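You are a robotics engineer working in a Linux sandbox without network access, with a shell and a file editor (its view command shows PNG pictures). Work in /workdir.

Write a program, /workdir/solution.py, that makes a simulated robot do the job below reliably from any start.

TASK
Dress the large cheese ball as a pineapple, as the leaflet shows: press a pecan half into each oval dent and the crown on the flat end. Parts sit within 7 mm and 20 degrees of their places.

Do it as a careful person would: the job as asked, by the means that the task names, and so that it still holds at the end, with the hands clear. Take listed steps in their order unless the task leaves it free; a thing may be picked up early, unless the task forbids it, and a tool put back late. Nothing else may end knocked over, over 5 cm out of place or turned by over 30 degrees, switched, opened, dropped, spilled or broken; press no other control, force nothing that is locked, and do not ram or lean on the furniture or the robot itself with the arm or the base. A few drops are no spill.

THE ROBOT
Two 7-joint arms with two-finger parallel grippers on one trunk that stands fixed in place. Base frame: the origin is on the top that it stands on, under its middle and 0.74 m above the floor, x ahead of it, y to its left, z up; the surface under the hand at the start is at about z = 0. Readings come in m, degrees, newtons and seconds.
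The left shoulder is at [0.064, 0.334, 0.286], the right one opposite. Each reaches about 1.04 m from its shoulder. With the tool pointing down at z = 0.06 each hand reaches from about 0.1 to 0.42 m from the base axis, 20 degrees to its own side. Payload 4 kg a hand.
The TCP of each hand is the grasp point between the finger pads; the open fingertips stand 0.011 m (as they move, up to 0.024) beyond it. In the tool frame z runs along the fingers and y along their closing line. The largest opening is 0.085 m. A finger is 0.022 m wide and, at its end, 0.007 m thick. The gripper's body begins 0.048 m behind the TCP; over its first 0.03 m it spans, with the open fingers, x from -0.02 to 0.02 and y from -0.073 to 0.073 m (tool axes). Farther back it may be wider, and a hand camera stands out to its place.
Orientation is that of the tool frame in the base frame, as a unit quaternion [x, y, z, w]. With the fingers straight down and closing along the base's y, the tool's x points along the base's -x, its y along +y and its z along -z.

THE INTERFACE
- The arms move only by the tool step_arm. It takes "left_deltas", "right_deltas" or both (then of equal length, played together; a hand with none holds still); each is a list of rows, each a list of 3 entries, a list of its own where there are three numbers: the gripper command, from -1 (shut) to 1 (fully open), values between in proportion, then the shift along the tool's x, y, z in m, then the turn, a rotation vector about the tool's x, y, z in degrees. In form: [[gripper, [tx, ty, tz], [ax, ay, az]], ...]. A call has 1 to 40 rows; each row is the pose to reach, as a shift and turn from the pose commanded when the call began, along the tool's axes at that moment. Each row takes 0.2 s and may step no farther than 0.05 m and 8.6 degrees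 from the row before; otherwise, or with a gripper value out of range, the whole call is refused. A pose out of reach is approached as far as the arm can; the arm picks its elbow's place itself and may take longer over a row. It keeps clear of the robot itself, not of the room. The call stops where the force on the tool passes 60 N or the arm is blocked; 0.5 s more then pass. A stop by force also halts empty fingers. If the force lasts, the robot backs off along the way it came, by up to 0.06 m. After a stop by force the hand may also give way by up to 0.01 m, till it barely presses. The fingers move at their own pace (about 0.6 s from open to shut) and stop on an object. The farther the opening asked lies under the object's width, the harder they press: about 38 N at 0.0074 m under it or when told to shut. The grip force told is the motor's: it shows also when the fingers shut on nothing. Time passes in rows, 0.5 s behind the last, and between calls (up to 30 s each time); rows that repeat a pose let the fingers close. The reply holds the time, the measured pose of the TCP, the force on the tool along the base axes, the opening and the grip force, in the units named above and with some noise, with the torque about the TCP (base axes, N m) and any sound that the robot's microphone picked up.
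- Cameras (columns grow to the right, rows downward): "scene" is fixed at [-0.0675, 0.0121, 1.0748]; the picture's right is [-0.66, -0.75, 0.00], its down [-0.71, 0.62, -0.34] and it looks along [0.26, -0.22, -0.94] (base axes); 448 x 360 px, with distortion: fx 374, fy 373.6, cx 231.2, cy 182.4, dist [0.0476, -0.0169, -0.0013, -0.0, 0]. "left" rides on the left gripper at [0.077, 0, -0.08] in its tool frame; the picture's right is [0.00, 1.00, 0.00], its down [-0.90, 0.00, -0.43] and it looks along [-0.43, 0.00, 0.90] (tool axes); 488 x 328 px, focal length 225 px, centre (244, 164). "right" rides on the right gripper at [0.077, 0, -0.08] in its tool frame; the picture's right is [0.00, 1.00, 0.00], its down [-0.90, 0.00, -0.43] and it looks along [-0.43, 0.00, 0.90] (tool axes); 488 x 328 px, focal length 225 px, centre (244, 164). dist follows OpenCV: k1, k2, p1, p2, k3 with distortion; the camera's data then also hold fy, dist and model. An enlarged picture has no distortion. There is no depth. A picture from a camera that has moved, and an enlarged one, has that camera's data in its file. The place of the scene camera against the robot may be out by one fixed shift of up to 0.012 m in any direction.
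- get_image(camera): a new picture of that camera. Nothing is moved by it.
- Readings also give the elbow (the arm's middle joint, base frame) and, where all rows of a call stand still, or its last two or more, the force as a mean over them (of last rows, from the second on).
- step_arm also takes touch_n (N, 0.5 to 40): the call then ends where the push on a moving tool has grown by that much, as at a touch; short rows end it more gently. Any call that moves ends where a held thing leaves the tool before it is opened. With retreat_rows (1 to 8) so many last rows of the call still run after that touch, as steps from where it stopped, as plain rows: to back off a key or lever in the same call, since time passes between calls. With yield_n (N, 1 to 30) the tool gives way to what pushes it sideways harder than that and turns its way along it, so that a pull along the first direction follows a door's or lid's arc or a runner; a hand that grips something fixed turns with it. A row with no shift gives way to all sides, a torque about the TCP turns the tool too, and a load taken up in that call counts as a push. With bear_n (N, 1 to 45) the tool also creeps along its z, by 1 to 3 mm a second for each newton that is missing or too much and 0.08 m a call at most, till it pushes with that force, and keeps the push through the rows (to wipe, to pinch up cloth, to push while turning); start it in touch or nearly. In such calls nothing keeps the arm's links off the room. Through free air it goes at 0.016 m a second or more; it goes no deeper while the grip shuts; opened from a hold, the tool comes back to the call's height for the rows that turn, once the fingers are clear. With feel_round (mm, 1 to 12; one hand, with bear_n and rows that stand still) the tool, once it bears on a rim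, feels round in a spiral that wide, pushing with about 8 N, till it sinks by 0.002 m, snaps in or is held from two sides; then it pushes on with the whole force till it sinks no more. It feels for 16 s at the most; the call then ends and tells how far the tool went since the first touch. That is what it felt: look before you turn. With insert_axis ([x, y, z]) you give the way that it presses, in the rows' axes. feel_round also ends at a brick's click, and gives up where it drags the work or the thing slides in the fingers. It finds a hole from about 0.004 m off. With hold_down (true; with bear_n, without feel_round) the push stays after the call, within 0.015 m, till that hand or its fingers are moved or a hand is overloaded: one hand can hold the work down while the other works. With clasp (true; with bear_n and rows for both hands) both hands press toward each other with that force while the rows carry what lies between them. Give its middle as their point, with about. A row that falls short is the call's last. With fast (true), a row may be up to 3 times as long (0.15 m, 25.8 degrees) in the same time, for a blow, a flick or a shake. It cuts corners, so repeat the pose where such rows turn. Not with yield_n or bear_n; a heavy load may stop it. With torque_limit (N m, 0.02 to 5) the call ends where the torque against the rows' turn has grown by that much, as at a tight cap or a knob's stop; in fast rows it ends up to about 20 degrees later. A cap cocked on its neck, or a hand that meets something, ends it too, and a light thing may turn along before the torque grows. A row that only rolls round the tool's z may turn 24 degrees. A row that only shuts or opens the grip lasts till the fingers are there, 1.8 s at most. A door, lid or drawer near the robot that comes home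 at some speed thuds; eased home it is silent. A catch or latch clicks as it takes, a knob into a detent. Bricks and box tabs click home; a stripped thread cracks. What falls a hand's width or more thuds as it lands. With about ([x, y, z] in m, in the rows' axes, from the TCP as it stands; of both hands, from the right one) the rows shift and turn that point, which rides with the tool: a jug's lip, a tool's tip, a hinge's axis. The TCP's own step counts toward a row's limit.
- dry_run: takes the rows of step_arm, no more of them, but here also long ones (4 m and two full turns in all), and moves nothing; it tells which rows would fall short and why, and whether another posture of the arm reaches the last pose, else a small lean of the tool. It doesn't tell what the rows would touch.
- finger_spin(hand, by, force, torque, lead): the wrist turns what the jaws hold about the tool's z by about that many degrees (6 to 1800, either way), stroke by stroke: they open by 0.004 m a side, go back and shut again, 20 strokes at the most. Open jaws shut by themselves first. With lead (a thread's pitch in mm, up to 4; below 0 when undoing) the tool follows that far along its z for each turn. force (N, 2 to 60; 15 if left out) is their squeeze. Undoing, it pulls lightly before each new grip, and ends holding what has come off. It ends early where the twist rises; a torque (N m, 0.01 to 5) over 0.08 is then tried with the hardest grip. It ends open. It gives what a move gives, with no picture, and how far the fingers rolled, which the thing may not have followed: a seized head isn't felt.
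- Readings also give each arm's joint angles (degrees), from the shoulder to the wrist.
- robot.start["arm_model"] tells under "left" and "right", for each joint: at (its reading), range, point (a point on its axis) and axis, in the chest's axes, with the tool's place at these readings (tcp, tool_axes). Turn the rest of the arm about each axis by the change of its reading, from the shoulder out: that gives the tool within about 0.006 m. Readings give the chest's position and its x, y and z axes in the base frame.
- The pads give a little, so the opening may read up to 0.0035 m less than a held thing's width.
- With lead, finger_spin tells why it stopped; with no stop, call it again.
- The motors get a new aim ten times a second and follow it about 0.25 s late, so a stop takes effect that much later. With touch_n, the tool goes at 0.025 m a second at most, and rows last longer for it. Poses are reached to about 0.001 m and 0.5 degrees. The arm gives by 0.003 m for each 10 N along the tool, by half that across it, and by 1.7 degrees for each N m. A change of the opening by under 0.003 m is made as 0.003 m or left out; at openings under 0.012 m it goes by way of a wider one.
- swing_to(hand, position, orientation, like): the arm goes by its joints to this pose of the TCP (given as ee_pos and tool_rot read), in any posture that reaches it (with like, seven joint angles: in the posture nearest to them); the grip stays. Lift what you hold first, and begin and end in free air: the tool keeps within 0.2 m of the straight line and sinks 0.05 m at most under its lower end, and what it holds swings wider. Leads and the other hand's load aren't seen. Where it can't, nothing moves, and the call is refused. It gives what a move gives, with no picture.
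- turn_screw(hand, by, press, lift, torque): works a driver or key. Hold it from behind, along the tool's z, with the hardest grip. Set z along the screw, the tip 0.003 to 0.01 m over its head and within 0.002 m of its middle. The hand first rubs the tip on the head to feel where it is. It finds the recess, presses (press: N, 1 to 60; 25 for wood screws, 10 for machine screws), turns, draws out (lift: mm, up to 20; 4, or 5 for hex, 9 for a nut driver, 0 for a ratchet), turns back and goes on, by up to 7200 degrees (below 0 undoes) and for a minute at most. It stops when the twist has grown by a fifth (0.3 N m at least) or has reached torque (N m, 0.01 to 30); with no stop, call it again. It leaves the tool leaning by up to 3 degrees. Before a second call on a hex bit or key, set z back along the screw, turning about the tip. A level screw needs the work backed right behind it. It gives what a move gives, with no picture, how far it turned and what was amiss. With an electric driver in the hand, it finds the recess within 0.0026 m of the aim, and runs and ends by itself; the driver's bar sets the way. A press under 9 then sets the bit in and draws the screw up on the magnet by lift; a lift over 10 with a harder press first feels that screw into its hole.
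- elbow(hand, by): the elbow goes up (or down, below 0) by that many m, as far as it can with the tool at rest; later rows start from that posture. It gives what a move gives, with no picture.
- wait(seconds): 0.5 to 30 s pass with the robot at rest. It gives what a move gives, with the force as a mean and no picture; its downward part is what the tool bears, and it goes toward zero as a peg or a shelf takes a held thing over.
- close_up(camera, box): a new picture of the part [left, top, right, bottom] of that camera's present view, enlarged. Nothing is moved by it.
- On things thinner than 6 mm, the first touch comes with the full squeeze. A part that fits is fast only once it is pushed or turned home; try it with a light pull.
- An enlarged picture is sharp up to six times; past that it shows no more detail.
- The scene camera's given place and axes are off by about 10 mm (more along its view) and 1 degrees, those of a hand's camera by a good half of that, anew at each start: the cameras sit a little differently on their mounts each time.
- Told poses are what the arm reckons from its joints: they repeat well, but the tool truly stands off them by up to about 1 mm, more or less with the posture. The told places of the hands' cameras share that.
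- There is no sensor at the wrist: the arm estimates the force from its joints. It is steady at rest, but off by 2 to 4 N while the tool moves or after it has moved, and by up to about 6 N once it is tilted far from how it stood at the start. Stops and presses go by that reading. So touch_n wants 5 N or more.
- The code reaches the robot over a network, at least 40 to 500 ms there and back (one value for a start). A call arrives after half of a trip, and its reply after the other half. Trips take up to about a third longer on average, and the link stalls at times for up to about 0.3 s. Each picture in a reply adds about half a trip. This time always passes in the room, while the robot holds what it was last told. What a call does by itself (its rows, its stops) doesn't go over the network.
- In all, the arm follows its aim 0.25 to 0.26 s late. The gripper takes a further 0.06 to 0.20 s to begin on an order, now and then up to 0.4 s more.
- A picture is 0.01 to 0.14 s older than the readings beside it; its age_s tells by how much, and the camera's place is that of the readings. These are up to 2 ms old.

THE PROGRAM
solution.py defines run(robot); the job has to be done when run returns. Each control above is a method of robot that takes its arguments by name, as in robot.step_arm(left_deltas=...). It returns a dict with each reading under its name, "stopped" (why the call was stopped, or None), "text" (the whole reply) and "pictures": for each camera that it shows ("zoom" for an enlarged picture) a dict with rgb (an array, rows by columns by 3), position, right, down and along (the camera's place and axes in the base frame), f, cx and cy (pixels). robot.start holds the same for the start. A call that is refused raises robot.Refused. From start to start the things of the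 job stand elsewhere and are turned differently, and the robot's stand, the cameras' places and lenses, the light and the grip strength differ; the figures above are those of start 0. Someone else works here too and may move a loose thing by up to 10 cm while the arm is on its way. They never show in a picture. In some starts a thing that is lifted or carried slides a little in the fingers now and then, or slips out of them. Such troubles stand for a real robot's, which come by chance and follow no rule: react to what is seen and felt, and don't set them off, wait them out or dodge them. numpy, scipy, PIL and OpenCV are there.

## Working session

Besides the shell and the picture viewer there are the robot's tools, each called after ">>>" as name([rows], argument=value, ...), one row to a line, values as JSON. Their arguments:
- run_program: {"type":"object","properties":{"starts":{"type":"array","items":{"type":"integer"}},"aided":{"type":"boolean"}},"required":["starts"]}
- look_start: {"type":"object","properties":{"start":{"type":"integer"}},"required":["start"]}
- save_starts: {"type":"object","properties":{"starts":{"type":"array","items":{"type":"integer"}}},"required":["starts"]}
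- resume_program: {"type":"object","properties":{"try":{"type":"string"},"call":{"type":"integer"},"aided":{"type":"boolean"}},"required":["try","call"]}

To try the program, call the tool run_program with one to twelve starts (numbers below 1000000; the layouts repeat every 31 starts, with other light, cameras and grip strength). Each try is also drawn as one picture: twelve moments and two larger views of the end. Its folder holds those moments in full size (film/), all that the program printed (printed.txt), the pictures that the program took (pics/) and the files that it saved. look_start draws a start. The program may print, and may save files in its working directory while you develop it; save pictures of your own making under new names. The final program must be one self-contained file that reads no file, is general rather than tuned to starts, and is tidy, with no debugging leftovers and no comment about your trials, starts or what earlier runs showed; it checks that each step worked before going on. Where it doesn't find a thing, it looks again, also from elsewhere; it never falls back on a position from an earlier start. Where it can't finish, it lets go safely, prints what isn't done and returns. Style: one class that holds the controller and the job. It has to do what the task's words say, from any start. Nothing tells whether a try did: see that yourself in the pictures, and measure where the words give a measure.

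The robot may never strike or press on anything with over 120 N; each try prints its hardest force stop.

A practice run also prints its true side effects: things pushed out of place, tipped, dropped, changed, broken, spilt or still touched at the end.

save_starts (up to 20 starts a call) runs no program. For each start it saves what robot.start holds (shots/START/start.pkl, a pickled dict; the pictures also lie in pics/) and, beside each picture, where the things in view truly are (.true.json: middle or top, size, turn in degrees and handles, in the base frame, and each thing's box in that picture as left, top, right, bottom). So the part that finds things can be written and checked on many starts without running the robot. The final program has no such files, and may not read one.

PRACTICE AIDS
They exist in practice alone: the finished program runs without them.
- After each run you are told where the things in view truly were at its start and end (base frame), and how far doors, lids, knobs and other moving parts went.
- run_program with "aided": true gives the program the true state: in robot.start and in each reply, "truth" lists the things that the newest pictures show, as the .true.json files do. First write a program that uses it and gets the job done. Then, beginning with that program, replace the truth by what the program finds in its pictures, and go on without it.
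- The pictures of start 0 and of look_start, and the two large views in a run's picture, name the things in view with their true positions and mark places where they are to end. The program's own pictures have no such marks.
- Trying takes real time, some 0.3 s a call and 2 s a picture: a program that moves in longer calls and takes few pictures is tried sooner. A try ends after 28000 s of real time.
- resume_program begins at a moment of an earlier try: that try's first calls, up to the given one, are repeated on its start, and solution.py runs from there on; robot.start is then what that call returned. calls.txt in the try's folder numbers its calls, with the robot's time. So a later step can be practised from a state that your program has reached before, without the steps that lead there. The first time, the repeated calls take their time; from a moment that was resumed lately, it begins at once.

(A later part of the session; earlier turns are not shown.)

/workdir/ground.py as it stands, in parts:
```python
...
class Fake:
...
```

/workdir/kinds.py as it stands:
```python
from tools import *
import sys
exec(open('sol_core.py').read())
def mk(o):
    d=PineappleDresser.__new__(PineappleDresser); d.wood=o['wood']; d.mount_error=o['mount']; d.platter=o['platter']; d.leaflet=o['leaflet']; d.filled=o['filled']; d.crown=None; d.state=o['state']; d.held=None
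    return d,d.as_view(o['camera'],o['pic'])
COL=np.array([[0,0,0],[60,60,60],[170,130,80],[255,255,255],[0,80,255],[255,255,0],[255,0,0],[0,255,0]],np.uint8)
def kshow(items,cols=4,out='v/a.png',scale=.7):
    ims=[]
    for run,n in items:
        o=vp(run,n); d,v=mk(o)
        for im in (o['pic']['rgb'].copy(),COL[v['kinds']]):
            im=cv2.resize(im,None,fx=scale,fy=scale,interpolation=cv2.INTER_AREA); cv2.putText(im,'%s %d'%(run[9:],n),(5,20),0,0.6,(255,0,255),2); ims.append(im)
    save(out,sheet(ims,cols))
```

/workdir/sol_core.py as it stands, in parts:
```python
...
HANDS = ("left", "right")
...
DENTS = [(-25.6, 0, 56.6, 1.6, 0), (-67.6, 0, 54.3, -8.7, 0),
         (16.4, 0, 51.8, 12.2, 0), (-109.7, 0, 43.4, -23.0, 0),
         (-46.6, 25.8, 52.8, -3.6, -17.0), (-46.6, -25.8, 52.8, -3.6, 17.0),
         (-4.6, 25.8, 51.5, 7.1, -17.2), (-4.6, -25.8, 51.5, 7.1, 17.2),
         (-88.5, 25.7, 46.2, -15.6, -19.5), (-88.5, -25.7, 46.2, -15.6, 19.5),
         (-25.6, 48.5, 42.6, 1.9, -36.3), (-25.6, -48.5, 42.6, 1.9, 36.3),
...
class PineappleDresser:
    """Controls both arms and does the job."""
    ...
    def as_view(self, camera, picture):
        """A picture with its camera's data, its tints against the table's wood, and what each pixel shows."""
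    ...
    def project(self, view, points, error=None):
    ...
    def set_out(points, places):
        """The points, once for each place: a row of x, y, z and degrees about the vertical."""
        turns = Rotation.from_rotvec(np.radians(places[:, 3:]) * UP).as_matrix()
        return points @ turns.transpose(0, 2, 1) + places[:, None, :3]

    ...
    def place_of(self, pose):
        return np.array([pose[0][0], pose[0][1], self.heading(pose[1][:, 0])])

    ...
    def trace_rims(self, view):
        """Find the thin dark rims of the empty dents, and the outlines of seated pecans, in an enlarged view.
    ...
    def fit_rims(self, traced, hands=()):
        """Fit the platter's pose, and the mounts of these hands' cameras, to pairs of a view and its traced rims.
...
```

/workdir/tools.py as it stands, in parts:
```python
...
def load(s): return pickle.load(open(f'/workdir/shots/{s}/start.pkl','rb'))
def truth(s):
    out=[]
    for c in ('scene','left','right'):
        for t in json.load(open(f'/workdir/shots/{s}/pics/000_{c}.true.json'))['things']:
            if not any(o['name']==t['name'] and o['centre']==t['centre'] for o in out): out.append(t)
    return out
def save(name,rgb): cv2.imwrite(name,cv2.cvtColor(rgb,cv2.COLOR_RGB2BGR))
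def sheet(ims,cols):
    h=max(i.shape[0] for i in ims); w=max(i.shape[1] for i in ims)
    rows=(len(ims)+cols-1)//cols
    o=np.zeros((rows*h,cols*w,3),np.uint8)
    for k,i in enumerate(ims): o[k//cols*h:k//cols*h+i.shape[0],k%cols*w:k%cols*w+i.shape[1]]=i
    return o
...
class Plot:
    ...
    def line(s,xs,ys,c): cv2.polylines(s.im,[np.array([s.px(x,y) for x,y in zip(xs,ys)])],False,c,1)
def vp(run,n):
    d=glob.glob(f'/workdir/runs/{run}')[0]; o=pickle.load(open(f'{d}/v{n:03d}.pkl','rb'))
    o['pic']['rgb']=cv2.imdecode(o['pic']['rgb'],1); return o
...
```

```bash
cd /workdir; cat > track.py <<'E'
import pickle,glob,sys,re,numpy as np
from scipy.spatial.transform import Rotation as Ro
import sol_core as S
def dent(b,i):
    R=Ro.from_euler('z',b['yaw'],degrees=True).as_matrix(); d=S.DENTS[i]
    A=R@Ro.from_euler('yx',d[3:],degrees=True).as_matrix()
    return np.r_[b['centre'][:2],0]+R@np.array(d[:3])/1000+.0045*A[:,2],A
def track(run):
    H={i:[] for i in range(14)}; b=None; B=[]
    for f in sorted(glob.glob(run+'/v*.pkl'),key=lambda f:int(re.findall(r'v(\d+)',f)[-1])):
        p=pickle.load(open(f,'rb')); T=p['truth'] or []
        bb=[t for t in T if t['name']=='large cheese ball']
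        if bb: b=bb[0]; B.append((p['state']['t'],b['centre'][:2],b['yaw']))
        if not b: continue
        for t in T:
            if t['name']!='pecan half': continue
            for i in range(14):
                c,A=dent(b,i); e=(t['centre']-c)@A*1e3
                if abs(e[0])<18 and abs(e[1])<13 and abs(e[2])<4: H[i].append((p['state']['t'],int(re.findall(r'v(\d+)',f)[-1]),e[:2],i in p['filled']))
    return H,B
if __name__=='__main__':
  for run in sorted(glob.glob('runs/'+sys.argv[1])):
    H,B=track(run); print('##',run)
    for i in (map(int,sys.argv[2].split(',')) if len(sys.argv)>2 else range(14)):
        out=[];last=None;lt=None
        for t,n,e,f in H[i]:
            if last is None or np.linalg.norm(e-last)>1.9 or t-lt>400: out.append('%d(p%d):%.0f,%.0f'%(t,n,*e)); last=e
            lt=t
        if len(out)>1: print(' ',i,' '.join(out),'last seen',int(lt))
E
python3 track.py '060_start19'; python3 track.py '060_start2[024]'
```

```text
## runs/060_start19
  7 606(p98):-1,0 695(p110):2,-6 741(p116):3,-11 1600(p235):-1,0 1767(p262):2,-5 1853(p274):4,-12 2338(p385):-0,1 2937(p522):3,-7 2940(p523):4,-11 3557(p619):-1,0 last seen 4017
  10 863(p129):-0,2 867(p131):-1,4 884(p132):-0,2 last seen 4017
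  12 1138(p168):0,2 2918(p520):-1,3 2920(p521):-2,5 2937(p522):-2,2 last seen 2956
## runs/060_start20
  2 363(p50):-0,3 535(p71):-2,3 last seen 2795
  3 463(p61):-1,-2 1913(p285):-1,-2 last seen 2795
  7 812(p102):-0,1 1228(p154):1,-3 1284(p162):5,-9 2038(p298):-1,3 last seen 2795
  8 891(p114):-1,-1 895(p115):-2,1 1916(p286):-1,-0 last seen 2795
  9 1000(p126):0,-0 2135(p311):0,-0 2138(p312):-2,-2 2158(p313):0,-0 last seen 2795
  12 1284(p162):-2,1 1287(p163):-3,4 1308(p164):-2,1 last seen 2795
## runs/060_start22
  7 849(p107):-2,-2 1254(p153):-1,-6 1257(p154):2,-9 1277(p155):3,-11 1917(p250):-4,-2 last seen 2528
  8 945(p118):2,3 949(p119):-0,4 969(p120):2,2 last seen 2528
  9 1042(p129):-3,2 1066(p132):-5,0 1083(p133):-5,3 last seen 2528
  11 1231(p151):-1,-2 1234(p152):-1,-4 1254(p153):-1,-1 1257(p154):-1,-4 1277(p155):-0,-1 last seen 2528
  13 1431(p176):-2,-0 2067(p265):-3,1 last seen 2528
## runs/060_start24
  0 123(p22):-1,0 2424(p291):1,0 last seen 4975
  2 374(p53):-1,0 2019(p252):1,-1 2134(p261):4,-1 2359(p285):6,-0 2424(p291):8,-1 3027(p404):10,-0 3445(p497):-1,0 last seen 4975
  3 446(p62):-1,0 3694(p546):-0,-2 3757(p559):-2,1 4721(p726):-2,-1 4904(p764):-2,2 last seen 4975
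  4 529(p76):-1,-0 2359(p285):-1,2 3027(p404):-1,4 3473(p500):-1,6 4327(p663):-1,-1 last seen 4975
  5 611(p85):-0,-1 2424(p291):1,-4 3116(p416):1,-7 4508(p680):-2,0 last seen 4975
  6 695(p94):0,-1 2424(p291):2,1 3199(p431):3,3 4718(p725):-0,-0 last seen 4975
  7 779(p103):0,-1 891(p115):2,-8 952(p125):3,-11 2019(p252):1,1 2342(p284):2,-1 2424(p291):6,-2 2887(p397):9,-8 4904(p764):-2,-0 last seen 4975
  9 952(p125):-1,1 956(p126):-1,-1 975(p127):-2,1 last seen 2275
```

```bash
cd /workdir; python3 track.py '060_start1[057]'; python3 track.py '060_start2[3789]'; python3 track.py '060_start30'; ls runs | cut -c1-3 | uniq -c | tail -12
```

```text
## runs/060_start10
## runs/060_start15
  6 593(p89):-2,2 1195(p171):-0,3 1243(p179):1,5 1305(p188):1,7 1501(p227):-3,-0 last seen 3396
  9 789(p118):-2,2 793(p119):-4,-1 809(p120):-2,1 last seen 3396
  12 1118(p159):-3,4 1969(p325):-4,-1 last seen 3396
## runs/060_start17
## runs/060_start23
## runs/060_start27
## runs/060_start28
## runs/060_start29
  1 195(p34):-1,1 1918(p285):-1,-1 2344(p346):-3,-0 last seen 2618
  3 330(p52):-0,0 1918(p285):-0,-2 2344(p346):-1,0 last seen 2618
  8 719(p127):-0,-0 812(p138):-2,-2 last seen 2618
  11 1209(p172):0,-2 1789(p260):2,-2 last seen 2618
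## runs/060_start30
  2 259(p40):-0,0 517(p73):2,0 674(p90):4,1 1188(p169):6,2 2376(p375):8,2 2445(p389):10,4 2715(p416):13,3 2859(p440):15,3 3059(p464):17,4 3179(p496):-1,0 last seen 4755
      1 048
      1 049
      5 050
      4 051
      3 052
      8 053
     10 054
     12 055
     10 056
      8 057
     12 059
     12 060
```

```bash
cd /workdir; awk '/^\[1[12][0-9][0-9] |^\[1[3-7][0-9][0-9] |^Setb/' runs/060_start20/log.txt | grep -v "park\|match\|inspect" | cut -c1-160 | sed -n 1,95p
```

```text
Setback: the fingers closed on nothing.
[1119 c659 p139]    press left True lean 3 F0 1.2 3.4:-0.0 1.8:-0.3 1.7:-0.4 0.6:0.1 0.5:0.0 -0.4:0.8 -0.7:3.1
[1122 c662 p141]    lay_in 10 True [2.2 0.6] [2.4 0.6] w 0.0205
[1127 c666 p142]    in 10 True err [-0.7  0.5  0. ] yaw 2 mis 0.19 gr 1.000 TRUE err [-2.  3.  0.] yaw 0 tilt -1
[1127 c666 p142] === dent 11
[1136 c670 p143] look_further True 3
[1145 c675 p146]    -> [ 0.0895 -0.5927  0.0047] yaw -153 tilt 0 flat True mis 0.36 [1, 1] true ([0.089, -0.593, 0.005], 26.0, 0)
[1145 c675 p146] take right cost 1.0 gap 0.0060 w 0.0181 tilt 15 clear 0.060 
[1158 c682 p147] put_down
[1175 c690 p147]    at [ 0.189  -0.      0.0921]
[1175 c690 p147] === dent 11
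[1182 c696 p150]    -> [0.1809 0.0004 0.0047] yaw -178 tilt 0 flat True mis 0.27 [1, 1] true ([0.18, 0.001, 0.005], -180.0, 0)
[1182 c696 p150] take left cost 0.0 gap 0.0060 w 0.0181 tilt 0 clear 0.019 
[1224 c718 p152]    press left True lean 0 F0 -0.7 2.8:-0.1 2.3:-0.2 1.5:0.3 0.7:0.8 0.7:0.8 0.0:2.7 -0.2:5.3
[1230 c723 p155]    lay_in 11 True [ 0.8 -1.6] [ 0.8 -2.2] [ 0.7 -1.9] w 0.0205
[1234 c727 p156]    in 11 True err [ 0.1 -2.4  0. ] yaw 1 mis 0.15 gr 1.000 TRUE err [ 1. -0.  0.] yaw 1 tilt -1
[1234 c727 p156] === dent 12
[1240 c732 p159]    -> [ 0.2228 -0.0436  0.0044] yaw 65 tilt 0 flat True mis 0.36 [1, 1] true ([0.222, -0.043, 0.005], -116.0, 0)
[1240 c732 p159] take left cost 1.2 gap 0.0020 w 0.0181 tilt 3 clear 0.040 
[1284 c754 p161]    press left True lean 3 F0 2.9 1.7:0.2 1.7:0.1 1.0:0.2 0.0:0.2 -0.4:0.7 -0.5:1.8 -0.5:3.1
[1292 c760 p163]    lay_in 12 False [0.9 0.8] [-0.8  2.8] w 0.0168
[1308 c770 p163]    press left True lean 3 F0 2.3 2.2:0.6 1.4:0.6 1.4:0.8 -0.5:0.3 -0.4:0.4 -0.7:1.9 -0.7:3.4
[1311 c773 p165]    lay_in 12 True [1.4 1.3] [1.2 1.5] w 0.0205
[1316 c777 p166]    in 12 True err [-1.   1.3  0. ] yaw 3 mis 0.18 gr 1.000 TRUE err [-2.  1.  0.] yaw 1 tilt -1
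[1316 c777 p166] === dent 13
[1331 c784 p170]    -> [ 0.3308 -0.0104  0.0208] yaw -91 tilt 63 flat False mis 0.71 [1, 1, 1] true ([0.33, -0.009, 0.022], -89.0, 56)
Setback: no grip fits the pecan.
[1331 c784 p170] === dent 13
[1354 c794 p174]    -> [ 0.3303 -0.0071  0.0227] yaw -87 tilt 58 flat False mis 0.32 [1, 1, 1] true ([0.33, -0.009, 0.022], -89.0, 56)
[1354 c794 p174] take left cost 3.0 gap 0.0060 w 0.0181 tilt 13 clear 0.049 
Setback: it is not under the hand.
[1363 c799 p176] locate_platter
[1377 c809 p182] fit [220, 191, 134] 1.52 [  0.3371  -0.1576 -86.7381] ([0.335, -0.158, 0.029], -89.0, 0)
[1377 c809 p182] === dent 13
[1391 c817 p186]    -> [ 0.2471 -0.1512  0.0138] yaw 76 tilt 157 flat False mis 0.24 [0, 0, 0] true ([0.247, -0.151, 0.015], -106.0, 153)
[1391 c817 p186] take left cost 4.3 gap 0.0060 w 0.0306 tilt 23 clear 0.019 
[1404 c824 p187] put_down
[1414 c830 p187]    at [ 0.18   -0.151   0.0945]
[1414 c830 p187] === dent 13
Setback: it is not where it was seen.
[1416 c832 p188] locate_platter
[1428 c842 p194] fit [210, 139, 168] 1.47 [  0.3375  -0.1578 -86.5244] ([0.335, -0.158, 0.029], -89.0, 0)
[1428 c842 p194] === dent 13
[1442 c849 p198]    -> [ 0.3308 -0.0087  0.0217] yaw 94 tilt 58 flat False mis 0.23 [1, 1, 1] true ([0.33, -0.009, 0.022], -89.0, 56)
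[1442 c849 p198] take left cost 3.0 gap 0.0060 w 0.0181 tilt 13 clear 0.048 
[1457 c856 p199] put_down
[1470 c863 p199]    at [ 0.0663 -0.16    0.0818]
[1470 c863 p199] === dent 13
[1478 c869 p202]    -> [ 0.0992 -0.1603  0.0046] yaw -2 tilt 0 flat True mis 0.24 [1, 1] true ([0.1, -0.16, 0.005], 177.0, 0)
[1478 c869 p202] take left cost 0.0 gap 0.0060 w 0.0181 tilt 0 clear 0.052 
[1497 c879 p204] locate_platter
[1521 c891 p210] fit [205, 161, 206] 1.52 [  0.3377  -0.1565 -86.5182] ([0.334, -0.158, 0.029], -89.0, 0)
[1543 c902 p210]    press left True lean 0 F0 -1.2 3.7:0.0 1.7:-0.3 1.7:-0.3 0.5:0.5 0.5:0.4 -0.0:2.5 -0.2:3.8
[1548 c907 p213]    lay_in 13 True [ 1.3 -2.1] [ 1.1 -2.7] [ 1.2 -2.7] w 0.0205
[1552 c911 p214]    in 13 True err [ 0.6 -2.8  0. ] yaw 1 mis 0.18 gr 1.000 TRUE err [ 1. -2. -0.] yaw 1 tilt -1
[1552 c911 p214] === firm 0
[1560 c916 p216]    in 0 True err [ 0.8 -1.2  0. ] yaw 0 mis 0.18 gr 1.000 TRUE err [ 0.  1. -0.] yaw 1 tilt 0
[1578 c926 p216]    press left True lean 0 F0 2.3 2.6:-0.2 1.7:-0.2 0.9:-0.3 0.5:1.2 0.5:4.6 0.5:4.2 0.5:5.4
[1581 c929 p217]    in 0 True err [ 0.6 -1.   0. ] yaw 0 mis 0.17 gr 1.000 TRUE err [ 0.  1. -0.] yaw 1 tilt 0
[1581 c929 p217] === firm 1
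[1584 c932 p219]    in 1 True err [-0.3 -1.1  0. ] yaw 1 mis 0.16 gr 1.000 TRUE err [-1.  0.  0.] yaw 1 tilt -1
[1600 c941 p219]    press left True lean 0 F0 2.0 4.2:0.0 3.0:0.2 1.9:0.2 1.1:-0.3 0.8:2.8 0.8:3.8 0.7:6.6
[1603 c944 p220]    in 1 True err [-0.4 -1.2  0. ] yaw 1 mis 0.16 gr 1.000 TRUE err [-1.  0.  0.] yaw 1 tilt -1
[1603 c944 p220] === firm 2
[1607 c947 p222]    in 2 True err [-0.3 -1.4  0. ] yaw 1 mis 0.16 gr 1.000 TRUE err [-1.  3. -0.] yaw 1 tilt 1
[1624 c957 p222]    press left True lean 0 F0 0.9 3.4:-0.0 2.3:0.3 1.1:0.5 0.2:0.7 0.0:2.9 0.0:4.7 -0.1:5.8
[1628 c960 p223]    in 2 True err [-0.2 -1.5  0. ] yaw 1 mis 0.16 gr 1.000 TRUE err [-1.  3. -0.] yaw 1 tilt 1
[1628 c960 p223] === firm 3
[1636 c964 p225]    in 3 False  TRUE err [19. 28. -6.] yaw 6 tilt 1
Setback: a pecan has left its place.
[1636 c964 p225] locate_platter
[1649 c973 p231] fit [214, 174, 193] 1.39 [  0.3384  -0.1564 -86.1808] ([0.334, -0.158, 0.029], -89.0, 0)
[1649 c973 p231] === firm 4
[1654 c976 p233]    in 4 True err [-1.  -1.5  0. ] yaw 1 mis 0.17 gr 1.000 TRUE err [-3.  1.  0.] yaw -0 tilt -1
[1671 c986 p233]    press left True lean 0 F0 2.4 2.8:0.5 1.7:0.3 0.6:-0.1 0.3:2.6 0.3:4.4 0.2:4.9 0.3:6.4
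[1674 c989 p234]    in 4 True err [-1.1 -1.4  0. ] yaw 0 mis 0.16 gr 1.000 TRUE err [-3.  1.  0.] yaw -0 tilt -1
[1674 c989 p234] === firm 5
[1678 c992 p236]    in 5 True err [-2.  -2.9  0. ] yaw 0 mis 0.17 gr 1.000 TRUE err [-2. -1.  0.] yaw 1 tilt -1
[1694 c1001 p236]    press left True lean 0 F0 1.1 3.7:0.0 2.7:-0.7 1.5:-0.9 1.0:-0.2 1.0:0.0 0.8:3.6 0.8:5.4
[1697 c1004 p237]    in 5 True err [-2.  -2.8  0. ] yaw 0 mis 0.16 gr 1.000 TRUE err [-2. -1.  0.] yaw 1 tilt -1
[1697 c1004 p237] === firm 6
[1701 c1007 p239]    in 6 True err [ 1.9 -1.8  0. ] yaw -0 mis 0.16 gr 1.000 TRUE err [-0.  2. -0.] yaw 0 tilt -1
[1720 c1018 p239]    press left True lean 0 F0 1.0 1.7:0.2 0.6:0.1 -0.5:1.3 -0.7:3.2 -0.6:4.4 -0.7:4.7 -0.7:6.1
[1723 c1021 p240]    in 6 True err [ 1.9 -1.7  0. ] yaw -0 mis 0.17 gr 1.000 TRUE err [-0.  2. -0.] yaw 0 tilt -1
[1723 c1021 p240] === firm 7
[1727 c1024 p242]    in 7 False  TRUE err [21. 29. -6.] yaw -1 tilt -6
Setback: a pecan has left its place.
[1727 c1024 p242] locate_platter
[1741 c1034 p248] fit [229, 140, 217] 1.48 [  0.3375  -0.1574 -86.5876] ([0.334, -0.158, 0.029], -89.0, 0)
[1741 c1034 p248] === firm 8
[1746 c1037 p250]    in 8 True err [-0.2 -0.1  0. ] yaw 1 mis 0.15 gr 1.000 TRUE err [-2.  1.  0.] yaw 1 tilt -1
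[1761 c1046 p250]    press left True lean 0 F0 3.5 4.1:0.0 2.8:0.2 2.1:-0.0 1.0:0.3 0.9:2.3 0.8:4.5 0.8:6.3
[1765 c1049 p251]    in 8 True err [-0.1 -0.4  0. ] yaw 1 mis 0.14 gr 1.000 TRUE err [-2.  1.  0.] yaw 1 tilt -1
[1765 c1049 p251] === firm 9
[1773 c1053 p253]    in 9 False  TRUE err [ 22. -27.  -5.] yaw 0 tilt 14
```

```bash
cd /workdir; for s in 10 15 17 19 20 22 23 24 27 28 29 30; do echo "## $s"; grep " fit " runs/060_start$s/log.txt | sed -e 's/array//g' -e 's/  */ /g' | cut -c1-260 | sed -n '2p;4p;6p'; done
```

```text
## 10
[111 c42 p16] fit [336, 240, 180, 206, 336, 182, 239, 182] 0.6 [ 0.3586 -0.0831 -46.1764] ('left', ([ 2.6, -1.5, 2.7]), ([-1.02, 0.02, -0.48])) ('right', ([-2.7, -0.2, 12.6]), ([ 0.41, 0.11, -0.02])) ([0.361, -0.084, 0.029], -46.0, 0)
[796 c479 p116] fit [292, 170, 328] 0.85 [ 0.3568 -0.0831 -46.1454] ([0.359, -0.084, 0.029], -46.0, 0)
[1289 c762 p187] fit [290, 173, 216] 0.76 [ 0.357 -0.0825 -46.0672] ([0.359, -0.084, 0.029], -46.0, 0)
## 15
[53 c28 p14] fit [288, 334, 232, 336, 215, 238, 264] 0.4 [ 0.313 -0.1732 -88.4837] ('left', ([ 1.2, 1. , -4.7]), ([-0.17, 0.2 , -0.63])) ('right', ([-6.2, 9.5, 7.8]), ([ 0.13, -0.4 , -1.12])) ([0.313, -0.174, 0.029], -89.0, 0)
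[1587 c1074 p245] fit [264, 204, 148] 1.03 [ 0.3127 -0.1735 -87.5767] ([0.312, -0.175, 0.029], -89.0, 0)
[1920 c1301 p305] fit [238, 234, 121] 1.28 [ 0.3124 -0.1733 -87.7493] ([0.312, -0.175, 0.029], -89.0, 0)
## 17
[57 c30 p16] fit [336, 264, 239, 239, 336, 232, 234, 260] 0.38 [ 0.3257 -0.1583 -89.5276] ('left', ([1.7, 1.8, 6.2]), ([-0.02, 0.73, 0.15])) ('right', ([-5. , 4.1, -7. ]), ([-0.1 , 0.59, -0.19])) ([0.325, -0.16, 0.029], -90.0, 0)
[1684 c1128 p258] fit [227, 244, 178] 1.22 [ 0.3267 -0.1571 -89.0838] ([0.325, -0.159, 0.029], -90.0, 0)
## 19
[52 c27 p14] fit [302, 306, 187, 336, 214, 255, 264] 0.37 [ 0.3675 -0.207 -91.2267] ('left', ([ 2. , 4.1, -6.8]), ([-0.52, 0.3 , -0.12])) ('right', ([ 0.7, 0.2, -6.6]), ([-0.22, 0.06, 0.65])) ([0.367, -0.208, 0.029], -91.0, 0)
[1702 c1143 p253] fit [277, 167, 167] 1.31 [ 0.367 -0.2068 -91.5381] ([0.367, -0.208, 0.029], -91.0, 0)
[1969 c1332 p300] fit [294, 146, 156] 0.89 [ 0.3672 -0.207 -91.3753] ([0.367, -0.208, 0.029], -91.0, 0)
## 20
[66 c31 p16] fit [336, 210, 200, 259, 336, 188, 254, 263] 0.58 [ 0.3355 -0.158 -87.6409] ('left', ([ 5.6, -9.3, -8.3]), ([ 0.12, 0.36, -1.79])) ('right', ([-1.9, 4.1, 6.6]), ([ 0.38, 0.78, -1.62])) ([0.334, -0.158, 0.029], -89.0, 0)
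[1428 c842 p194] fit [210, 139, 168] 1.47 [ 0.3375 -0.1578 -86.5244] ([0.335, -0.158, 0.029], -89.0, 0)
[1649 c973 p231] fit [214, 174, 193] 1.39 [ 0.3384 -0.1564 -86.1808] ([0.334, -0.158, 0.029], -89.0, 0)
## 22
[64 c30 p16] fit [336, 215, 211, 247, 336, 263, 253, 214] 0.74 [ 0.3862 -0.2241 -90.1941] ('left', ([-0.4, 4.6, 2.9]), ([-0.4 , -0.36, 1.33])) ('right', ([1.7, 4.8, 2.3]), ([ 1.37, -1.21, 1.89])) ([0.387, -0.225, 0.029], -88.0, 0)
[1667 c965 p213] fit [169, 167, 204] 1.38 [ 0.3834 -0.223 -92.6769] ([0.386, -0.222, 0.029], -88.0, 0)
[1794 c1034 p236] fit [208, 176, 170] 1.56 [ 0.3841 -0.2214 -92.5437] ([0.386, -0.222, 0.029], -88.0, 0)
## 23
[65 c30 p16] fit [336, 257, 263, 188, 336, 215, 233, 216] 0.39 [ 0.3285 -0.1698 -85.4614] ('left', ([-6.2, 0.3, -3.4]), ([-0.41, 0.78, -0.15])) ('right', ([ 0.9, -5.5, -2.3]), ([-0.56, -0.38, -0.4 ])) ([0.329, -0.171, 0.029], -85.0, 0)
[1983 c1131 p260] fit [255, 288, 183] 1.22 [ 0.3276 -0.1697 -85.3905] ([0.328, -0.169, 0.029], -85.0, 0)
## 24
[65 c30 p16] fit [336, 192, 189, 225, 336, 239, 231, 214] 0.36 [ 0.379 -0.2166 -94.2454] ('left', ([-2.3, 1. , -2.2]), ([-0.01, 0.42, 0.22])) ('right', ([-2.5, -3. , 3.7]), ([-0.01, 0.33, 0.55])) ([0.379, -0.218, 0.029], -94.0, 0)
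[1878 c1030 p238] fit [252, 172, 222] 0.99 [ 0.3786 -0.2151 -94.567 ] ([0.379, -0.216, 0.029], -94.0, 0)
[2451 c1330 p300] fit [134, 83, 101] 1.89 [ 0.3781 -0.212 -94.9895] ([0.378, -0.211, 0.029], -94.0, 0)
## 27
[52 c27 p14] fit [288, 329, 216, 336, 262, 231, 212] 0.32 [ 0.3889 -0.2254 -97.3597] ('left', ([0.4, 5. , 0.5]), ([ 0.33, -0.38, 0.32])) ('right', ([ 6.1, -0.8, -3.2]), ([-0.46, -0.07, 0.14])) ([0.389, -0.227, 0.029], -97.0, 0)
[1902 c1261 p279] fit [287, 178, 169] 1.17 [ 0.3882 -0.2244 -97.9678] ([0.389, -0.226, 0.029], -97.0, 0)
## 28
[86 c36 p18] fit [311, 261, 211, 188, 227, 216, 216, 216] 0.51 [ 0.3023 -0.0642 93.4223] ('left', ([ -4. , -3.2, -16.4]), ([-0.1 , -0.23, 0.32])) ('right', ([-2.9, 0.6, 6.1]), ([-0.44, -0.4 , 0.81])) ([0.302, -0.063, 0.029], 94.0, 0)
[1556 c879 p205] fit [283, 209, 195] 1.15 [ 0.3032 -0.064 92.2924] ([0.303, -0.064, 0.029], 94.0, 0)
[1716 c960 p231] fit [256, 165, 151] 1.35 [ 0.3043 -0.0641 91.7702] ([0.303, -0.064, 0.029], 94.0, 0)
## 29
[54 c27 p14] fit [336, 335, 216, 336, 210, 225, 259] 0.39 [ 0.2679 -0.2226 -91.1569] ('left', ([1.4, 2. , 7.2]), ([-0.33, 0.75, -0.71])) ('right', ([ 0.6, -4.8, -0.2]), ([-0.34, 0.25, -0.49])) ([0.267, -0.224, 0.029], -92.0, 0)
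[598 c412 p101] fit [295, 270, 190] 0.9 [ 0.2684 -0.2222 -90.9112] ([0.268, -0.223, 0.029], -92.0, 0)
[618 c431 p113] fit [314, 184, 256] 0.87 [ 0.2683 -0.2226 -91.0769] ([0.268, -0.223, 0.029], -92.0, 0)
## 30
[66 c31 p16] fit [336, 228, 259, 213, 334, 204, 231, 263] 0.49 [ 0.3891 -0.2119 -87.0902] ('left', ([-1.8, -3.5, 5. ]), ([-0.13, 0.54, 0.59])) ('right', ([-7.3, 3.5, 0.3]), ([-0.38, -0.67, 0.04])) ([0.389, -0.213, 0.029], -87.0, 0)
[988 c564 p138] fit [235, 185, 244] 1.16 [ 0.3888 -0.2096 -87.16 ] ([0.389, -0.211, 0.029], -87.0, 0)
[1345 c749 p195] fit [232, 214, 199] 1.24 [ 0.3883 -0.2102 -87.5708] ([0.389, -0.21, 0.029], -87.0, 0)
```

```bash
cd /workdir; cat cal.py; cat tools.py; cat ground.py | head -50; python3 - <<'E'
import json,glob
S=set()
for f in glob.glob('shots/*/pics/*scene.true.json')+glob.glob('shots/*/*scene*.true.json'):
    j=json.load(open(f)); L=j if isinstance(j,list) else j.get('things',j)
    for t in L:
        if 'cheese' in t['name']: S.add((tuple(t['size']),t['centre'][2]))
print(S)
E
```

```text
from kinds import *
from ground import Fake
from multiprocessing import Pool
def one(dirn):
    s=int(dirn.split('start')[1]); d=PineappleDresser(Fake(load(s))); traced=[]
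    for n in range(1,24):
        f='%s/v%03d.pkl'%(dirn,n)
        if not os.path.exists(f): continue
        o=vp(dirn[5:],n)
        if o['radius']==.036: break
        if o['radius']!=.075: continue
        d.wood,d.platter,d.leaflet=o['wood'],o['platter'],o['leaflet']
        v=d.as_view(o['camera'],o['pic']); r=d.trace_rims(v); T=o['truth']
        if len(r[0])>=12: traced.append((v,r))
    if not traced: return dirn+' none'
    hands=[h for h in HANDS if sum(v['camera']==h for v,_ in traced)>=2]
    traced=[p for p in traced if p[0]['camera'] in hands]
    m0=d.fit_rims(traced,hands); n0=[len(r[0]) for v,r in traced]; d.calibrated=True; e0=dict(d.mount_error)
    tr=[(v,d.trace_rims(v)) for v,_ in traced]; m=d.fit_rims(tr,hands)
    b=[t for t in truth(s) if t['name']=='large cheese ball'][0]
    return '%s %s -> %s mis %.2f off %s %s'%(dirn[5:],n0,[len(r[0]) for v,r in tr],m,((d.place_of(d.platter)-[*b['centre'][:2],b['yaw']])*[1e3,1e3,1]).round(1),' '.join('%s %.1fmm %.2f° d%.1f'%(h[0],1e3*np.linalg.norm(d.mount_error[h][:3]),np.degrees(np.linalg.norm(d.mount_error[h][3:])),1e3*np.linalg.norm((d.mount_error[h]-e0[h])[:3])) for h in hands))
if __name__=='__main__':
    seen={}
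    for dirn in sorted(glob.glob('runs/0[56]*_start*')):
        if os.path.exists(dirn+'/v002.pkl'): seen[dirn.split('start')[1]]=dirn
    for r in Pool(2).imap(one,sorted(seen.values())): print(r,flush=True)
import pickle, json, numpy as np, cv2
def load(s): return pickle.load(open(f'/workdir/shots/{s}/start.pkl','rb'))
def truth(s):
    out=[]
    for c in ('scene','left','right'):
        for t in json.load(open(f'/workdir/shots/{s}/pics/000_{c}.true.json'))['things']:
            if not any(o['name']==t['name'] and o['centre']==t['centre'] for o in out): out.append(t)
    return out
def save(name,rgb): cv2.imwrite(name,cv2.cvtColor(rgb,cv2.COLOR_RGB2BGR))
def sheet(ims,cols):
    h=max(i.shape[0] for i in ims); w=max(i.shape[1] for i in ims)
    rows=(len(ims)+cols-1)//cols
    o=np.zeros((rows*h,cols*w,3),np.uint8)
    for k,i in enumerate(ims): o[k//cols*h:k//cols*h+i.shape[0],k%cols*w:k%cols*w+i.shape[1]]=i
    return o
import os,glob
def rd(run,n):
    d=glob.glob(f'/workdir/runs/{run:03d}_*')[0] if isinstance(run,int) else run
    return pickle.load(open(f'{d}/{n}.pkl','rb'))[0]
def show(run,names,cols=3,out='v/a.png',scale=1):
    ims=[]
    for n in names:
        try: im=rd(run,n)['rgb'].copy()
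        except FileNotFoundError: continue
        if scale!=1: im=cv2.resize(im,None,fx=scale,fy=scale,interpolation=cv2.INTER_CUBIC)
        cv2.putText(im,n,(5,20),0,0.6,(255,0,0),2); ims.append(im)
    save(out,sheet(ims,cols))
class Plot:
    def __init__(s,xr,yr,w=800,h=800,step=(.1,.1)):
        s.xr,s.yr,s.w,s.h=xr,yr,w,h; s.im=np.full((h,w,3),255,np.uint8)
        for x in np.arange(np.ceil(xr[0]/step[0])*step[0],xr[1],step[0]):
            u=s.px(x,0)[0]; cv2.line(s.im,(u,0),(u,h),(225,225,225)); cv2.putText(s.im,'%g'%round(x,3),(u-10,h-4),0,.35,(0,0,0))
        for y in np.arange(np.ceil(yr[0]/step[1])*step[1],yr[1],step[1]):
            v=s.px(0,y)[1]; cv2.line(s.im,(0,v),(w,v),(225,225,225)); cv2.putText(s.im,'%g'%round(y,3),(2,v),0,.35,(0,0,0))
    def px(s,x,y): return int((x-s.xr[0])/(s.xr[1]-s.xr[0])*s.w),int((s.yr[1]-y)/(s.yr[1]-s.yr[0])*s.h)
    def dot(s,x,y,c,r=2): cv2.circle(s.im,s.px(x,y),r,c,-1)
    def line(s,xs,ys,c): cv2.polylines(s.im,[np.array([s.px(x,y) for x,y in zip(xs,ys)])],False,c,1)
def vp(run,n):
    d=glob.glob(f'/workdir/runs/{run}')[0]; o=pickle.load(open(f'{d}/v{n:03d}.pkl','rb'))
    o['pic']['rgb']=cv2.imdecode(o['pic']['rgb'],1); return o
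def vshow(run,ns,cols=4,out='v/a.png',scale=1):
    ims=[]
    for n in ns:
        try: im=vp(run,n)['pic']['rgb'].copy()
        except FileNotFoundError: continue
        if scale!=1: im=cv2.resize(im,None,fx=scale,fy=scale,interpolation=cv2.INTER_AREA)
        cv2.putText(im,str(n),(5,20),0,0.6,(255,0,0),2); ims.append(im)
    save(out,sheet(ims,cols))
from kinds import *
class Fake:
    def __init__(s,start): s.start=start
def replay(run,upto):
    d=PineappleDresser(Fake(load(int(run.split('start')[1]))))
    for n in range(1,upto+1):
        o=vp(run,n) if os.path.exists('runs/%s/v%03d.pkl'%(run,n)) else None
        if not o or o['point'] is not None or o['camera']=='scene' or o['platter'] is None: continue
        d.wood,d.mount_error,d.platter,d.leaflet,d.filled,d.state=o['wood'],o['mount'],o['platter'],o['leaflet'],o['filled'],o['state']
        if d.state[o['camera']+'_grip_force']>3: continue
        d.take_note(d.as_view(o['camera'],o['pic']))
    im=COL[d.ground].copy(); im[d.bare>=.04]=(120,90,50); im[d.bare>=.065]=(0,120,0)
    for p in d.pecans: c=((p-GRID[0,0])[:2]/CELL).round().astype(int); im[c[0],c[1]]=(255,0,255)
    return cv2.resize(im[::-1,::-1],None,fx=2.8,fy=2.8,interpolation=0)
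if __name__=='__main__':
    ims=[replay(*a) for a in (('057_start5',116),('057_start13',131),('057_start14',74))]
    pickle.dump(ims,open('v/g%s.pkl'%sys.argv[1],'wb'))
{((0.36, 0.2, 0.057), 0.029)}
```

```bash
cd /workdir; cat kinds.py | head -30; cat > cal2.py <<'E'
from kinds import *
from ground import Fake
def prep(run):
    s=int(run.split('start')[1]); d=PineappleDresser(Fake(load(s))); traced=[]
    for n in range(1,24):
        if not os.path.exists('runs/%s/v%03d.pkl'%(run,n)): continue
        o=vp(run,n)
        if o['radius']==.036: break
        if o['radius']!=.075: continue
        d.wood,d.platter,d.leaflet=o['wood'],o['platter'],o['leaflet']
        v=d.as_view(o['camera'],o['pic']); v['rgb']=o['pic']['rgb']; v['truth']=o['truth']; r=d.trace_rims(v)
        if len(r[0])>=40: traced.append((v,r))
    return d,traced,[t for t in truth(s) if t['name']=='large cheese ball'][0]
def res(d,v,r):
    return ((d.project(v,d.set_out(r[0],np.insert(d.place_of(d.platter),2,0)[None])[0])-r[1])*r[2]).sum(1)
if __name__=='__main__':
  for run in sys.argv[1:]:
    d,traced,b=prep(run)
    for it in range(4):
        m=d.fit_rims(traced,HANDS); d.calibrated=True
        print(run,it,'%.2f'%m,((d.place_of(d.platter)-[*b['centre'][:2],b['yaw']])*[1e3,1e3,1]).round(1),[(v['camera'][0],round(float(np.median(np.abs(res(d,v,r)))),2)) for v,r in traced],*[(d.mount_error[h]*([1e3]*3+[57.3]*3)).round(1) for h in HANDS])
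        traced=[(v,d.trace_rims(v)) for v,_ in traced]
    ims=[]
    for v,r in traced:
        im=v['rgb'].copy(); P=d.project(v,d.set_out(r[0],np.insert(d.place_of(d.platter),2,0)[None])[0]); e=res(d,v,r)
        for p,q,n,x in zip(P,r[1],r[2],e): cv2.line(im,tuple(np.rint(p).astype(int).tolist()),tuple(np.rint(p-8*x*n).astype(int).tolist()),(255,0,0),1)
        ims.append(im)
    save('v/a.png',sheet(ims,3))
E
python3 cal2.py 060_start19 060_start20 060_start22
```

```text
from tools import *
import sys
exec(open('sol_core.py').read())
def mk(o):
    d=PineappleDresser.__new__(PineappleDresser); d.wood=o['wood']; d.mount_error=o['mount']; d.platter=o['platter']; d.leaflet=o['leaflet']; d.filled=o['filled']; d.crown=None; d.state=o['state']; d.held=None
    return d,d.as_view(o['camera'],o['pic'])
COL=np.array([[0,0,0],[60,60,60],[170,130,80],[255,255,255],[0,80,255],[255,255,0],[255,0,0],[0,255,0]],np.uint8)
def kshow(items,cols=4,out='v/a.png',scale=.7):
    ims=[]
    for run,n in items:
        o=vp(run,n); d,v=mk(o)
        for im in (o['pic']['rgb'].copy(),COL[v['kinds']]):
            im=cv2.resize(im,None,fx=scale,fy=scale,interpolation=cv2.INTER_AREA); cv2.putText(im,'%s %d'%(run[9:],n),(5,20),0,0.6,(255,0,255),2); ims.append(im)
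    save(out,sheet(ims,cols))
060_start19 0 0.38 [ 0.5  1.  -0.2] [('r', 0.46), ('r', 0.33), ('r', 0.44), ('l', 0.28), ('l', 0.47), ('l', 0.47), ('l', 0.33)] [ 2.1  4.2 -6.8 -0.5  0.3 -0.2] [ 0.7  0.3 -6.6 -0.2  0.1  0.6]
060_start19 1 0.37 [ 0.5  1.  -0.2] [('r', 0.45), ('r', 0.35), ('r', 0.49), ('l', 0.26), ('l', 0.47), ('l', 0.43), ('l', 0.32)] [ 1.9  4.1 -6.9 -0.5  0.3 -0.1] [ 0.7  0.3 -6.6 -0.2  0.1  0.6]
060_start19 2 0.37 [ 0.5  1.  -0.2] [('r', 0.46), ('r', 0.36), ('r', 0.47), ('l', 0.27), ('l', 0.47), ('l', 0.4), ('l', 0.32)] [ 1.9  4.1 -6.8 -0.5  0.3 -0.1] [ 0.7  0.3 -6.6 -0.2  0.1  0.6]
060_start19 3 0.37 [ 0.5  1.  -0.2] [('r', 0.45), ('r', 0.33), ('r', 0.51), ('l', 0.25), ('l', 0.47), ('l', 0.42), ('l', 0.32)] [ 2.   4.1 -6.9 -0.5  0.3 -0.1] [ 0.7  0.3 -6.7 -0.2  0.1  0.6]
060_start20 0 0.58 [1.4 0.  1.3] [('r', 0.71), ('r', 0.9), ('r', 1.19), ('r', 0.47), ('l', 0.32), ('l', 0.58), ('l', 0.71), ('l', 0.43)] [ 5.7 -9.3 -8.3  0.1  0.3 -1.7] [-2.1  4.   6.6  0.4  0.8 -1.5]
060_start20 1 0.59 [1.5 0.  1.4] [('r', 0.72), ('r', 0.83), ('r', 1.14), ('r', 0.48), ('l', 0.33), ('l', 0.61), ('l', 0.81), ('l', 0.44)] [ 5.7 -9.3 -8.3  0.1  0.4 -1.8] [-2.   4.1  6.6  0.4  0.8 -1.6]
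060_start20 2 0.58 [1.5 0.  1.4] [('r', 0.71), ('r', 0.8), ('r', 1.13), ('r', 0.46), ('l', 0.34), ('l', 0.56), ('l', 0.81), ('l', 0.44)] [ 5.6 -9.3 -8.3  0.1  0.4 -1.8] [-1.9  4.1  6.5  0.4  0.8 -1.6]
060_start20 3 0.58 [1.5 0.  1.3] [('r', 0.73), ('r', 0.84), ('r', 1.17), ('r', 0.44), ('l', 0.34), ('l', 0.58), ('l', 0.76), ('l', 0.43)] [ 5.7 -9.3 -8.3  0.1  0.4 -1.8] [-2.   4.1  6.5  0.4  0.8 -1.6]
060_start22 0 0.74 [-0.8  0.8 -2.1] [('r', 0.67), ('r', 0.94), ('r', 0.78), ('r', 0.87), ('l', 0.46), ('l', 0.95), ('l', 0.85), ('l', 0.75)] [-0.6  4.8  2.9 -0.4 -0.3  1.2] [ 1.9  5.2  2.5  1.5 -1.2  1.8]
060_start22 1 0.74 [-0.9  0.8 -2.2] [('r', 0.7), ('r', 0.91), ('r', 0.68), ('r', 0.79), ('l', 0.45), ('l', 0.97), ('l', 0.9), ('l', 0.82)] [-0.4  4.6  2.9 -0.4 -0.4  1.3] [ 1.7  4.8  2.3  1.4 -1.2  1.9]
060_start22 2 0.75 [-0.9  0.8 -2.2] [('r', 0.69), ('r', 0.96), ('r', 0.73), ('r', 0.77), ('l', 0.48), ('l', 0.98), ('l', 0.89), ('l', 0.81)] [-0.4  4.6  2.9 -0.4 -0.4  1.3] [ 1.7  4.8  2.3  1.4 -1.2  1.9]
060_start22 3 0.75 [-0.9  0.9 -2.2] [('r', 0.69), ('r', 0.97), ('r', 0.71), ('r', 0.81), ('l', 0.46), ('l', 0.98), ('l', 0.86), ('l', 0.82)] [-0.5  4.6  2.9 -0.4 -0.4  1.4] [ 1.7  4.8  2.3  1.3 -1.2  1.9]
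```

View /workdir/v/a.png

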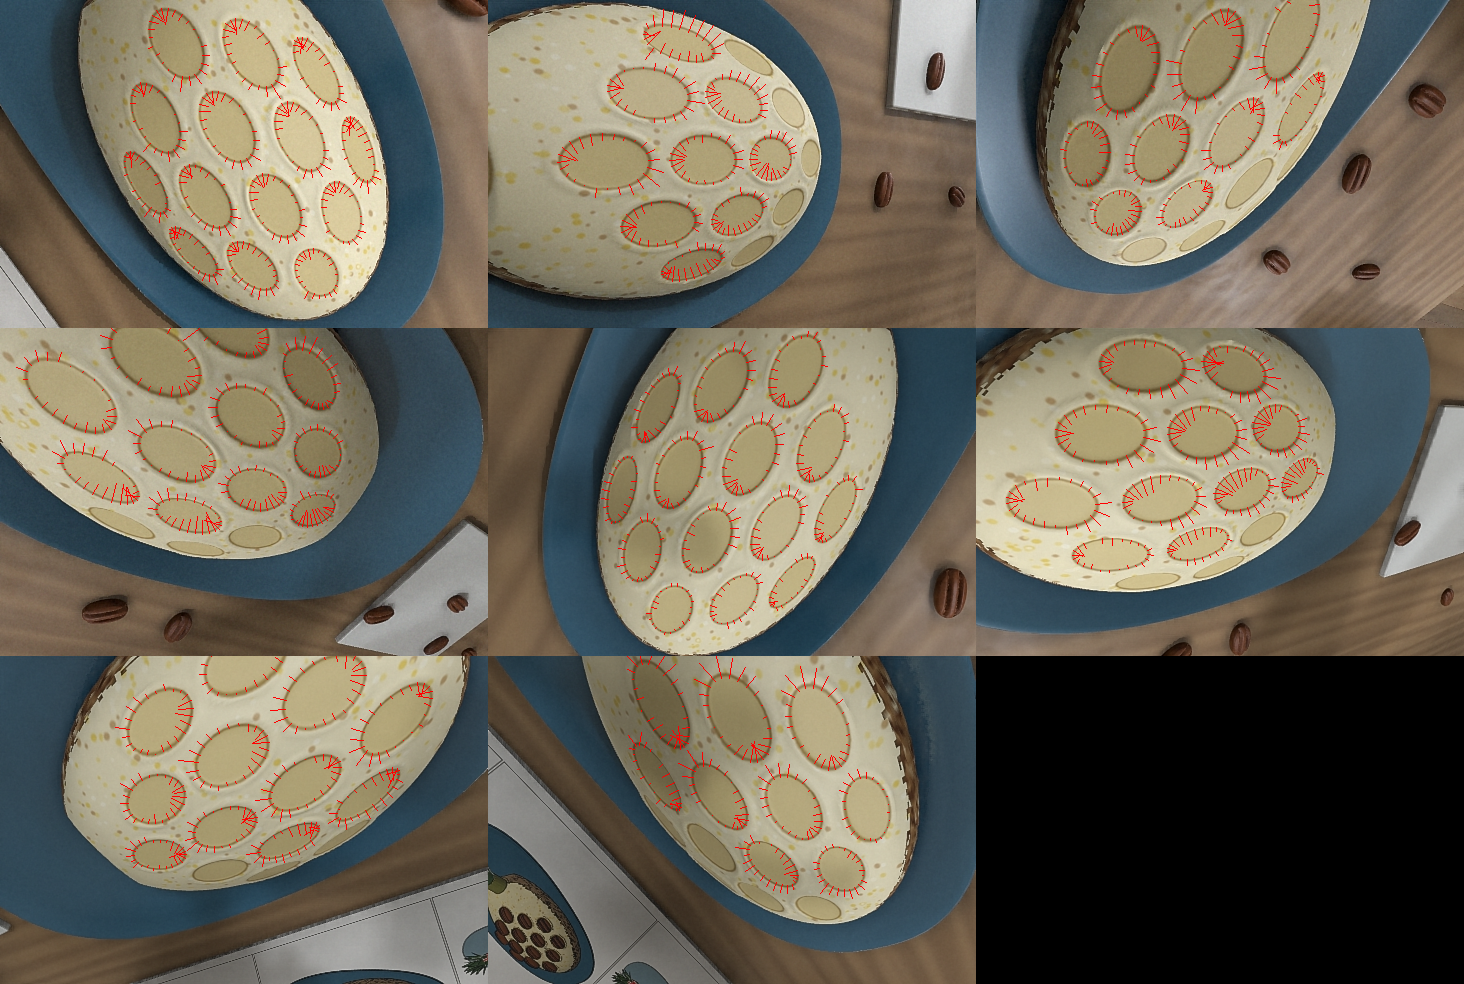

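```bash
cd /workdir; cat > cal3.py <<'E'
from cal2 import *
from multiprocessing import Pool
def fit(d,traced,sm=(.004,.006),sv=(.0005,.002),pix=1.0,fixyaw=None,extra=False):
    hands=HANDS; n=len(traced)
    first=np.r_[d.place_of(d.platter),np.zeros(12),np.zeros(6*n),np.zeros(4)]
    lee=np.r_[.05,.05,10.,np.tile([sm[0]]*3+[sm[1]]*3,2),np.tile([sv[0]]*3+[sv[1]]*3,n),[.02 if extra else 1e-7]*2,[.005 if extra else 1e-7]*2]
    if fixyaw is not None: first[2]=fixyaw; lee[2]=1e-3
    def mis(x):
        pl=np.insert(x[:3],2,x[-2])[None]; out=[]
        for k,(v,(P,px,N)) in enumerate(traced):
            h=HANDS.index(v['camera']); e=x[3+6*h:9+6*h]+x[15+6*k:21+6*k]
            vv=dict(v,focal=v['focal']*(1+x[-4+h]))
            out.append(((d.project(vv,d.set_out(P,pl)[0],e)-px)*N).sum(1))
        return np.concatenate(out)
    r=least_squares(lambda x:np.r_[mis(x)/pix,(x-first)/lee],first,x_scale=lee,loss='soft_l1',f_scale=2); x=r.x
    return x,np.median(np.abs(mis(x)))
def one(run):
    d,traced,b=prep(run)
    if len(traced)<5: return None
    d.fit_rims(traced,HANDS); d.calibrated=True; traced=[(v,d.trace_rims(v)) for v,_ in traced]; d.fit_rims(traced,HANDS)
    for v,r in traced:
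        for k in ('rgb','red','blue','light','kinds','truth'): v.pop(k)
    pickle.dump((d.platter,d.mount_error,traced,b),open('v/tr_%s.pkl'%run,'wb')); return run
if __name__=='__main__':
    seen={}
    for dirn in sorted(glob.glob('runs/0[56]*_start*')):
        if os.path.exists(dirn+'/v002.pkl'): seen[dirn.split('start')[1]]=dirn[5:]
    print(list(Pool(2).map(one,sorted(seen.values()))))
E
time python3 cal3.py; cat > cal4.py <<'E'
from cal3 import *
np.set_printoptions(suppress=True,linewidth=200)
for run in ('060_start22','060_start20','060_start19'):
    d=PineappleDresser.__new__(PineappleDresser); d.platter,d.mount_error,traced,b=pickle.load(open('v/tr_%s.pkl'%run,'rb'))
    for kw in (dict(),dict(extra=True),dict(extra=True,sv=(1e-6,1e-6))):
        x,m=fit(d,traced,**kw); print(run,kw,'%.2f'%m,((x[:3]-[*b['centre'][:2],b['yaw']])*[1e3,1e3,1]).round(1),(x[3:15].reshape(2,6)*([1e3]*3+[57.3]*3)).round(1).tolist(),x[-4:].round(4))
        if not kw: print((x[15:-4].reshape(-1,6)*([1e3]*3+[57.3]*3)).round(2))
E
python3 cal4.py
```

```text
['053_start25', '059_start0', '059_start11', '059_start13', '059_start14', '059_start2', '059_start21', '059_start26', '059_start3', '059_start4', '059_start5', '059_start9', '060_start10', '060_start15', '060_start17', '060_start19', '060_start20', '060_start22', '060_start23', '060_start24', '060_start27', '060_start28', '060_start29', '060_start30']
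060_start22 {} 0.22 [ 0.2  0.6 -0.3] [[-2.8, 6.3, 3.7, 0.2, 0.8, -0.3], [0.2, 4.0, 1.7, 1.1, -0.3, 0.2]] [-0. -0.  0.  0.]
[[-0.37 -0.44 -0.02  0.12 -0.04 -0.04]
 [-0.4   0.17 -0.33  0.04 -0.09 -0.01]
 [ 0.53 -0.14 -0.07  0.02  0.05  0.09]
 [ 0.27  0.48  0.47 -0.11  0.05 -0.01]
 [-0.39  0.23  0.03 -0.04  0.01 -0.01]
 [-0.57  0.01 -0.37  0.02 -0.01  0.  ]
 [ 0.56 -0.18 -0.14  0.03  0.03 -0.03]
 [ 0.35  0.03  0.59  0.01  0.03  0.01]]
060_start22 {'extra': True} 0.22 [ 0.2  0.7 -0.3] [[-2.7, 6.5, 4.2, 0.1, 0.8, -0.3], [0.4, 4.2, 1.8, 1.1, -0.3, 0.2]] [-0.0056 -0.0024  0.0005  0.    ]
060_start22 {'extra': True, 'sv': (1e-06, 1e-06)} 0.71 [-0.9  0.9 -2.3] [[-0.3, 5.3, 1.9, -0.3, -0.4, 1.4], [2.0, 4.7, 1.8, 1.3, -1.3, 1.9]] [0.0053 0.0012 0.0004 0.    ]
060_start20 {} 0.30 [ 0.4  0.1 -0.3] [[6.8, -9.3, -8.4, 0.0, -0.3, -0.4], [0.7, 2.3, 6.2, -0.1, -0.4, -0.2]] [-0. -0.  0.  0.]
[[ 0.55 -0.02 -0.06 -0.01  0.05  0.02]
 [ 0.06  0.51  0.04 -0.03 -0.03  0.05]
 [-0.19 -0.42 -0.24  0.03 -0.05 -0.07]
 [-0.37 -0.01  0.35 -0.   -0.   -0.02]
 [ 0.09 -0.11 -0.08  0.    0.    0.01]
 [-0.09 -0.26 -0.16  0.05 -0.04 -0.04]
 [-0.04  0.37  0.25 -0.06 -0.04 -0.04]
 [ 0.12 -0.08 -0.09  0.01  0.06  0.03]]
060_start20 {'extra': True} 0.29 [ 0.4  0.2 -0.2] [[6.7, -9.0, -6.7, -0.1, -0.2, -0.4], [1.1, 2.5, 7.2, -0.2, -0.4, -0.3]] [-0.0125 -0.0098  0.0007  0.    ]
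060_start20 {'extra': True, 'sv': (1e-06, 1e-06)} 0.58 [1.5 0.1 1.3] [[5.3, -9.0, -5.4, 0.1, 0.4, -1.7], [-1.1, 4.0, 8.9, 0.3, 0.6, -1.6]] [-0.0168 -0.0157  0.0004  0.    ]
060_start19 {} 0.30 [ 0.6  0.7 -0.1] [[2.0, 4.1, -6.5, -0.5, 0.3, -0.3], [0.7, 1.4, -6.6, 0.1, 0.1, 0.5]] [-0. -0.  0.  0.]
[[-0.12  0.26  0.12 -0.05  0.   -0.02]
 [-0.01  0.11 -0.04  0.07 -0.03 -0.04]
 [ 0.14 -0.36 -0.16  0.    0.03  0.11]
 [ 0.03  0.04 -0.04  0.04  0.    0.02]
 [ 0.29  0.09  0.04 -0.01 -0.02 -0.08]
 [-0.24 -0.09 -0.06 -0.06  0.02 -0.04]
 [-0.04  0.02 -0.01 -0.01  0.03  0.07]]
060_start19 {'extra': True} 0.30 [ 0.5  0.7 -0. ] [[2.0, 4.2, -5.0, -0.5, 0.4, -0.3], [1.1, 1.3, -4.4, 0.1, 0.0, 0.4]] [-0.0109 -0.0138  0.0005  0.    ]
060_start19 {'extra': True, 'sv': (1e-06, 1e-06)} 0.35 [ 0.4  1.1 -0.4] [[1.9, 4.6, -6.0, -0.4, 0.3, 0.0], [1.3, 0.7, -3.8, -0.1, -0.1, 0.8]] [-0.0059 -0.0161  0.0004  0.    ]
real	0m22.850s
user	0m37.945s
sys	0m3.742s
```

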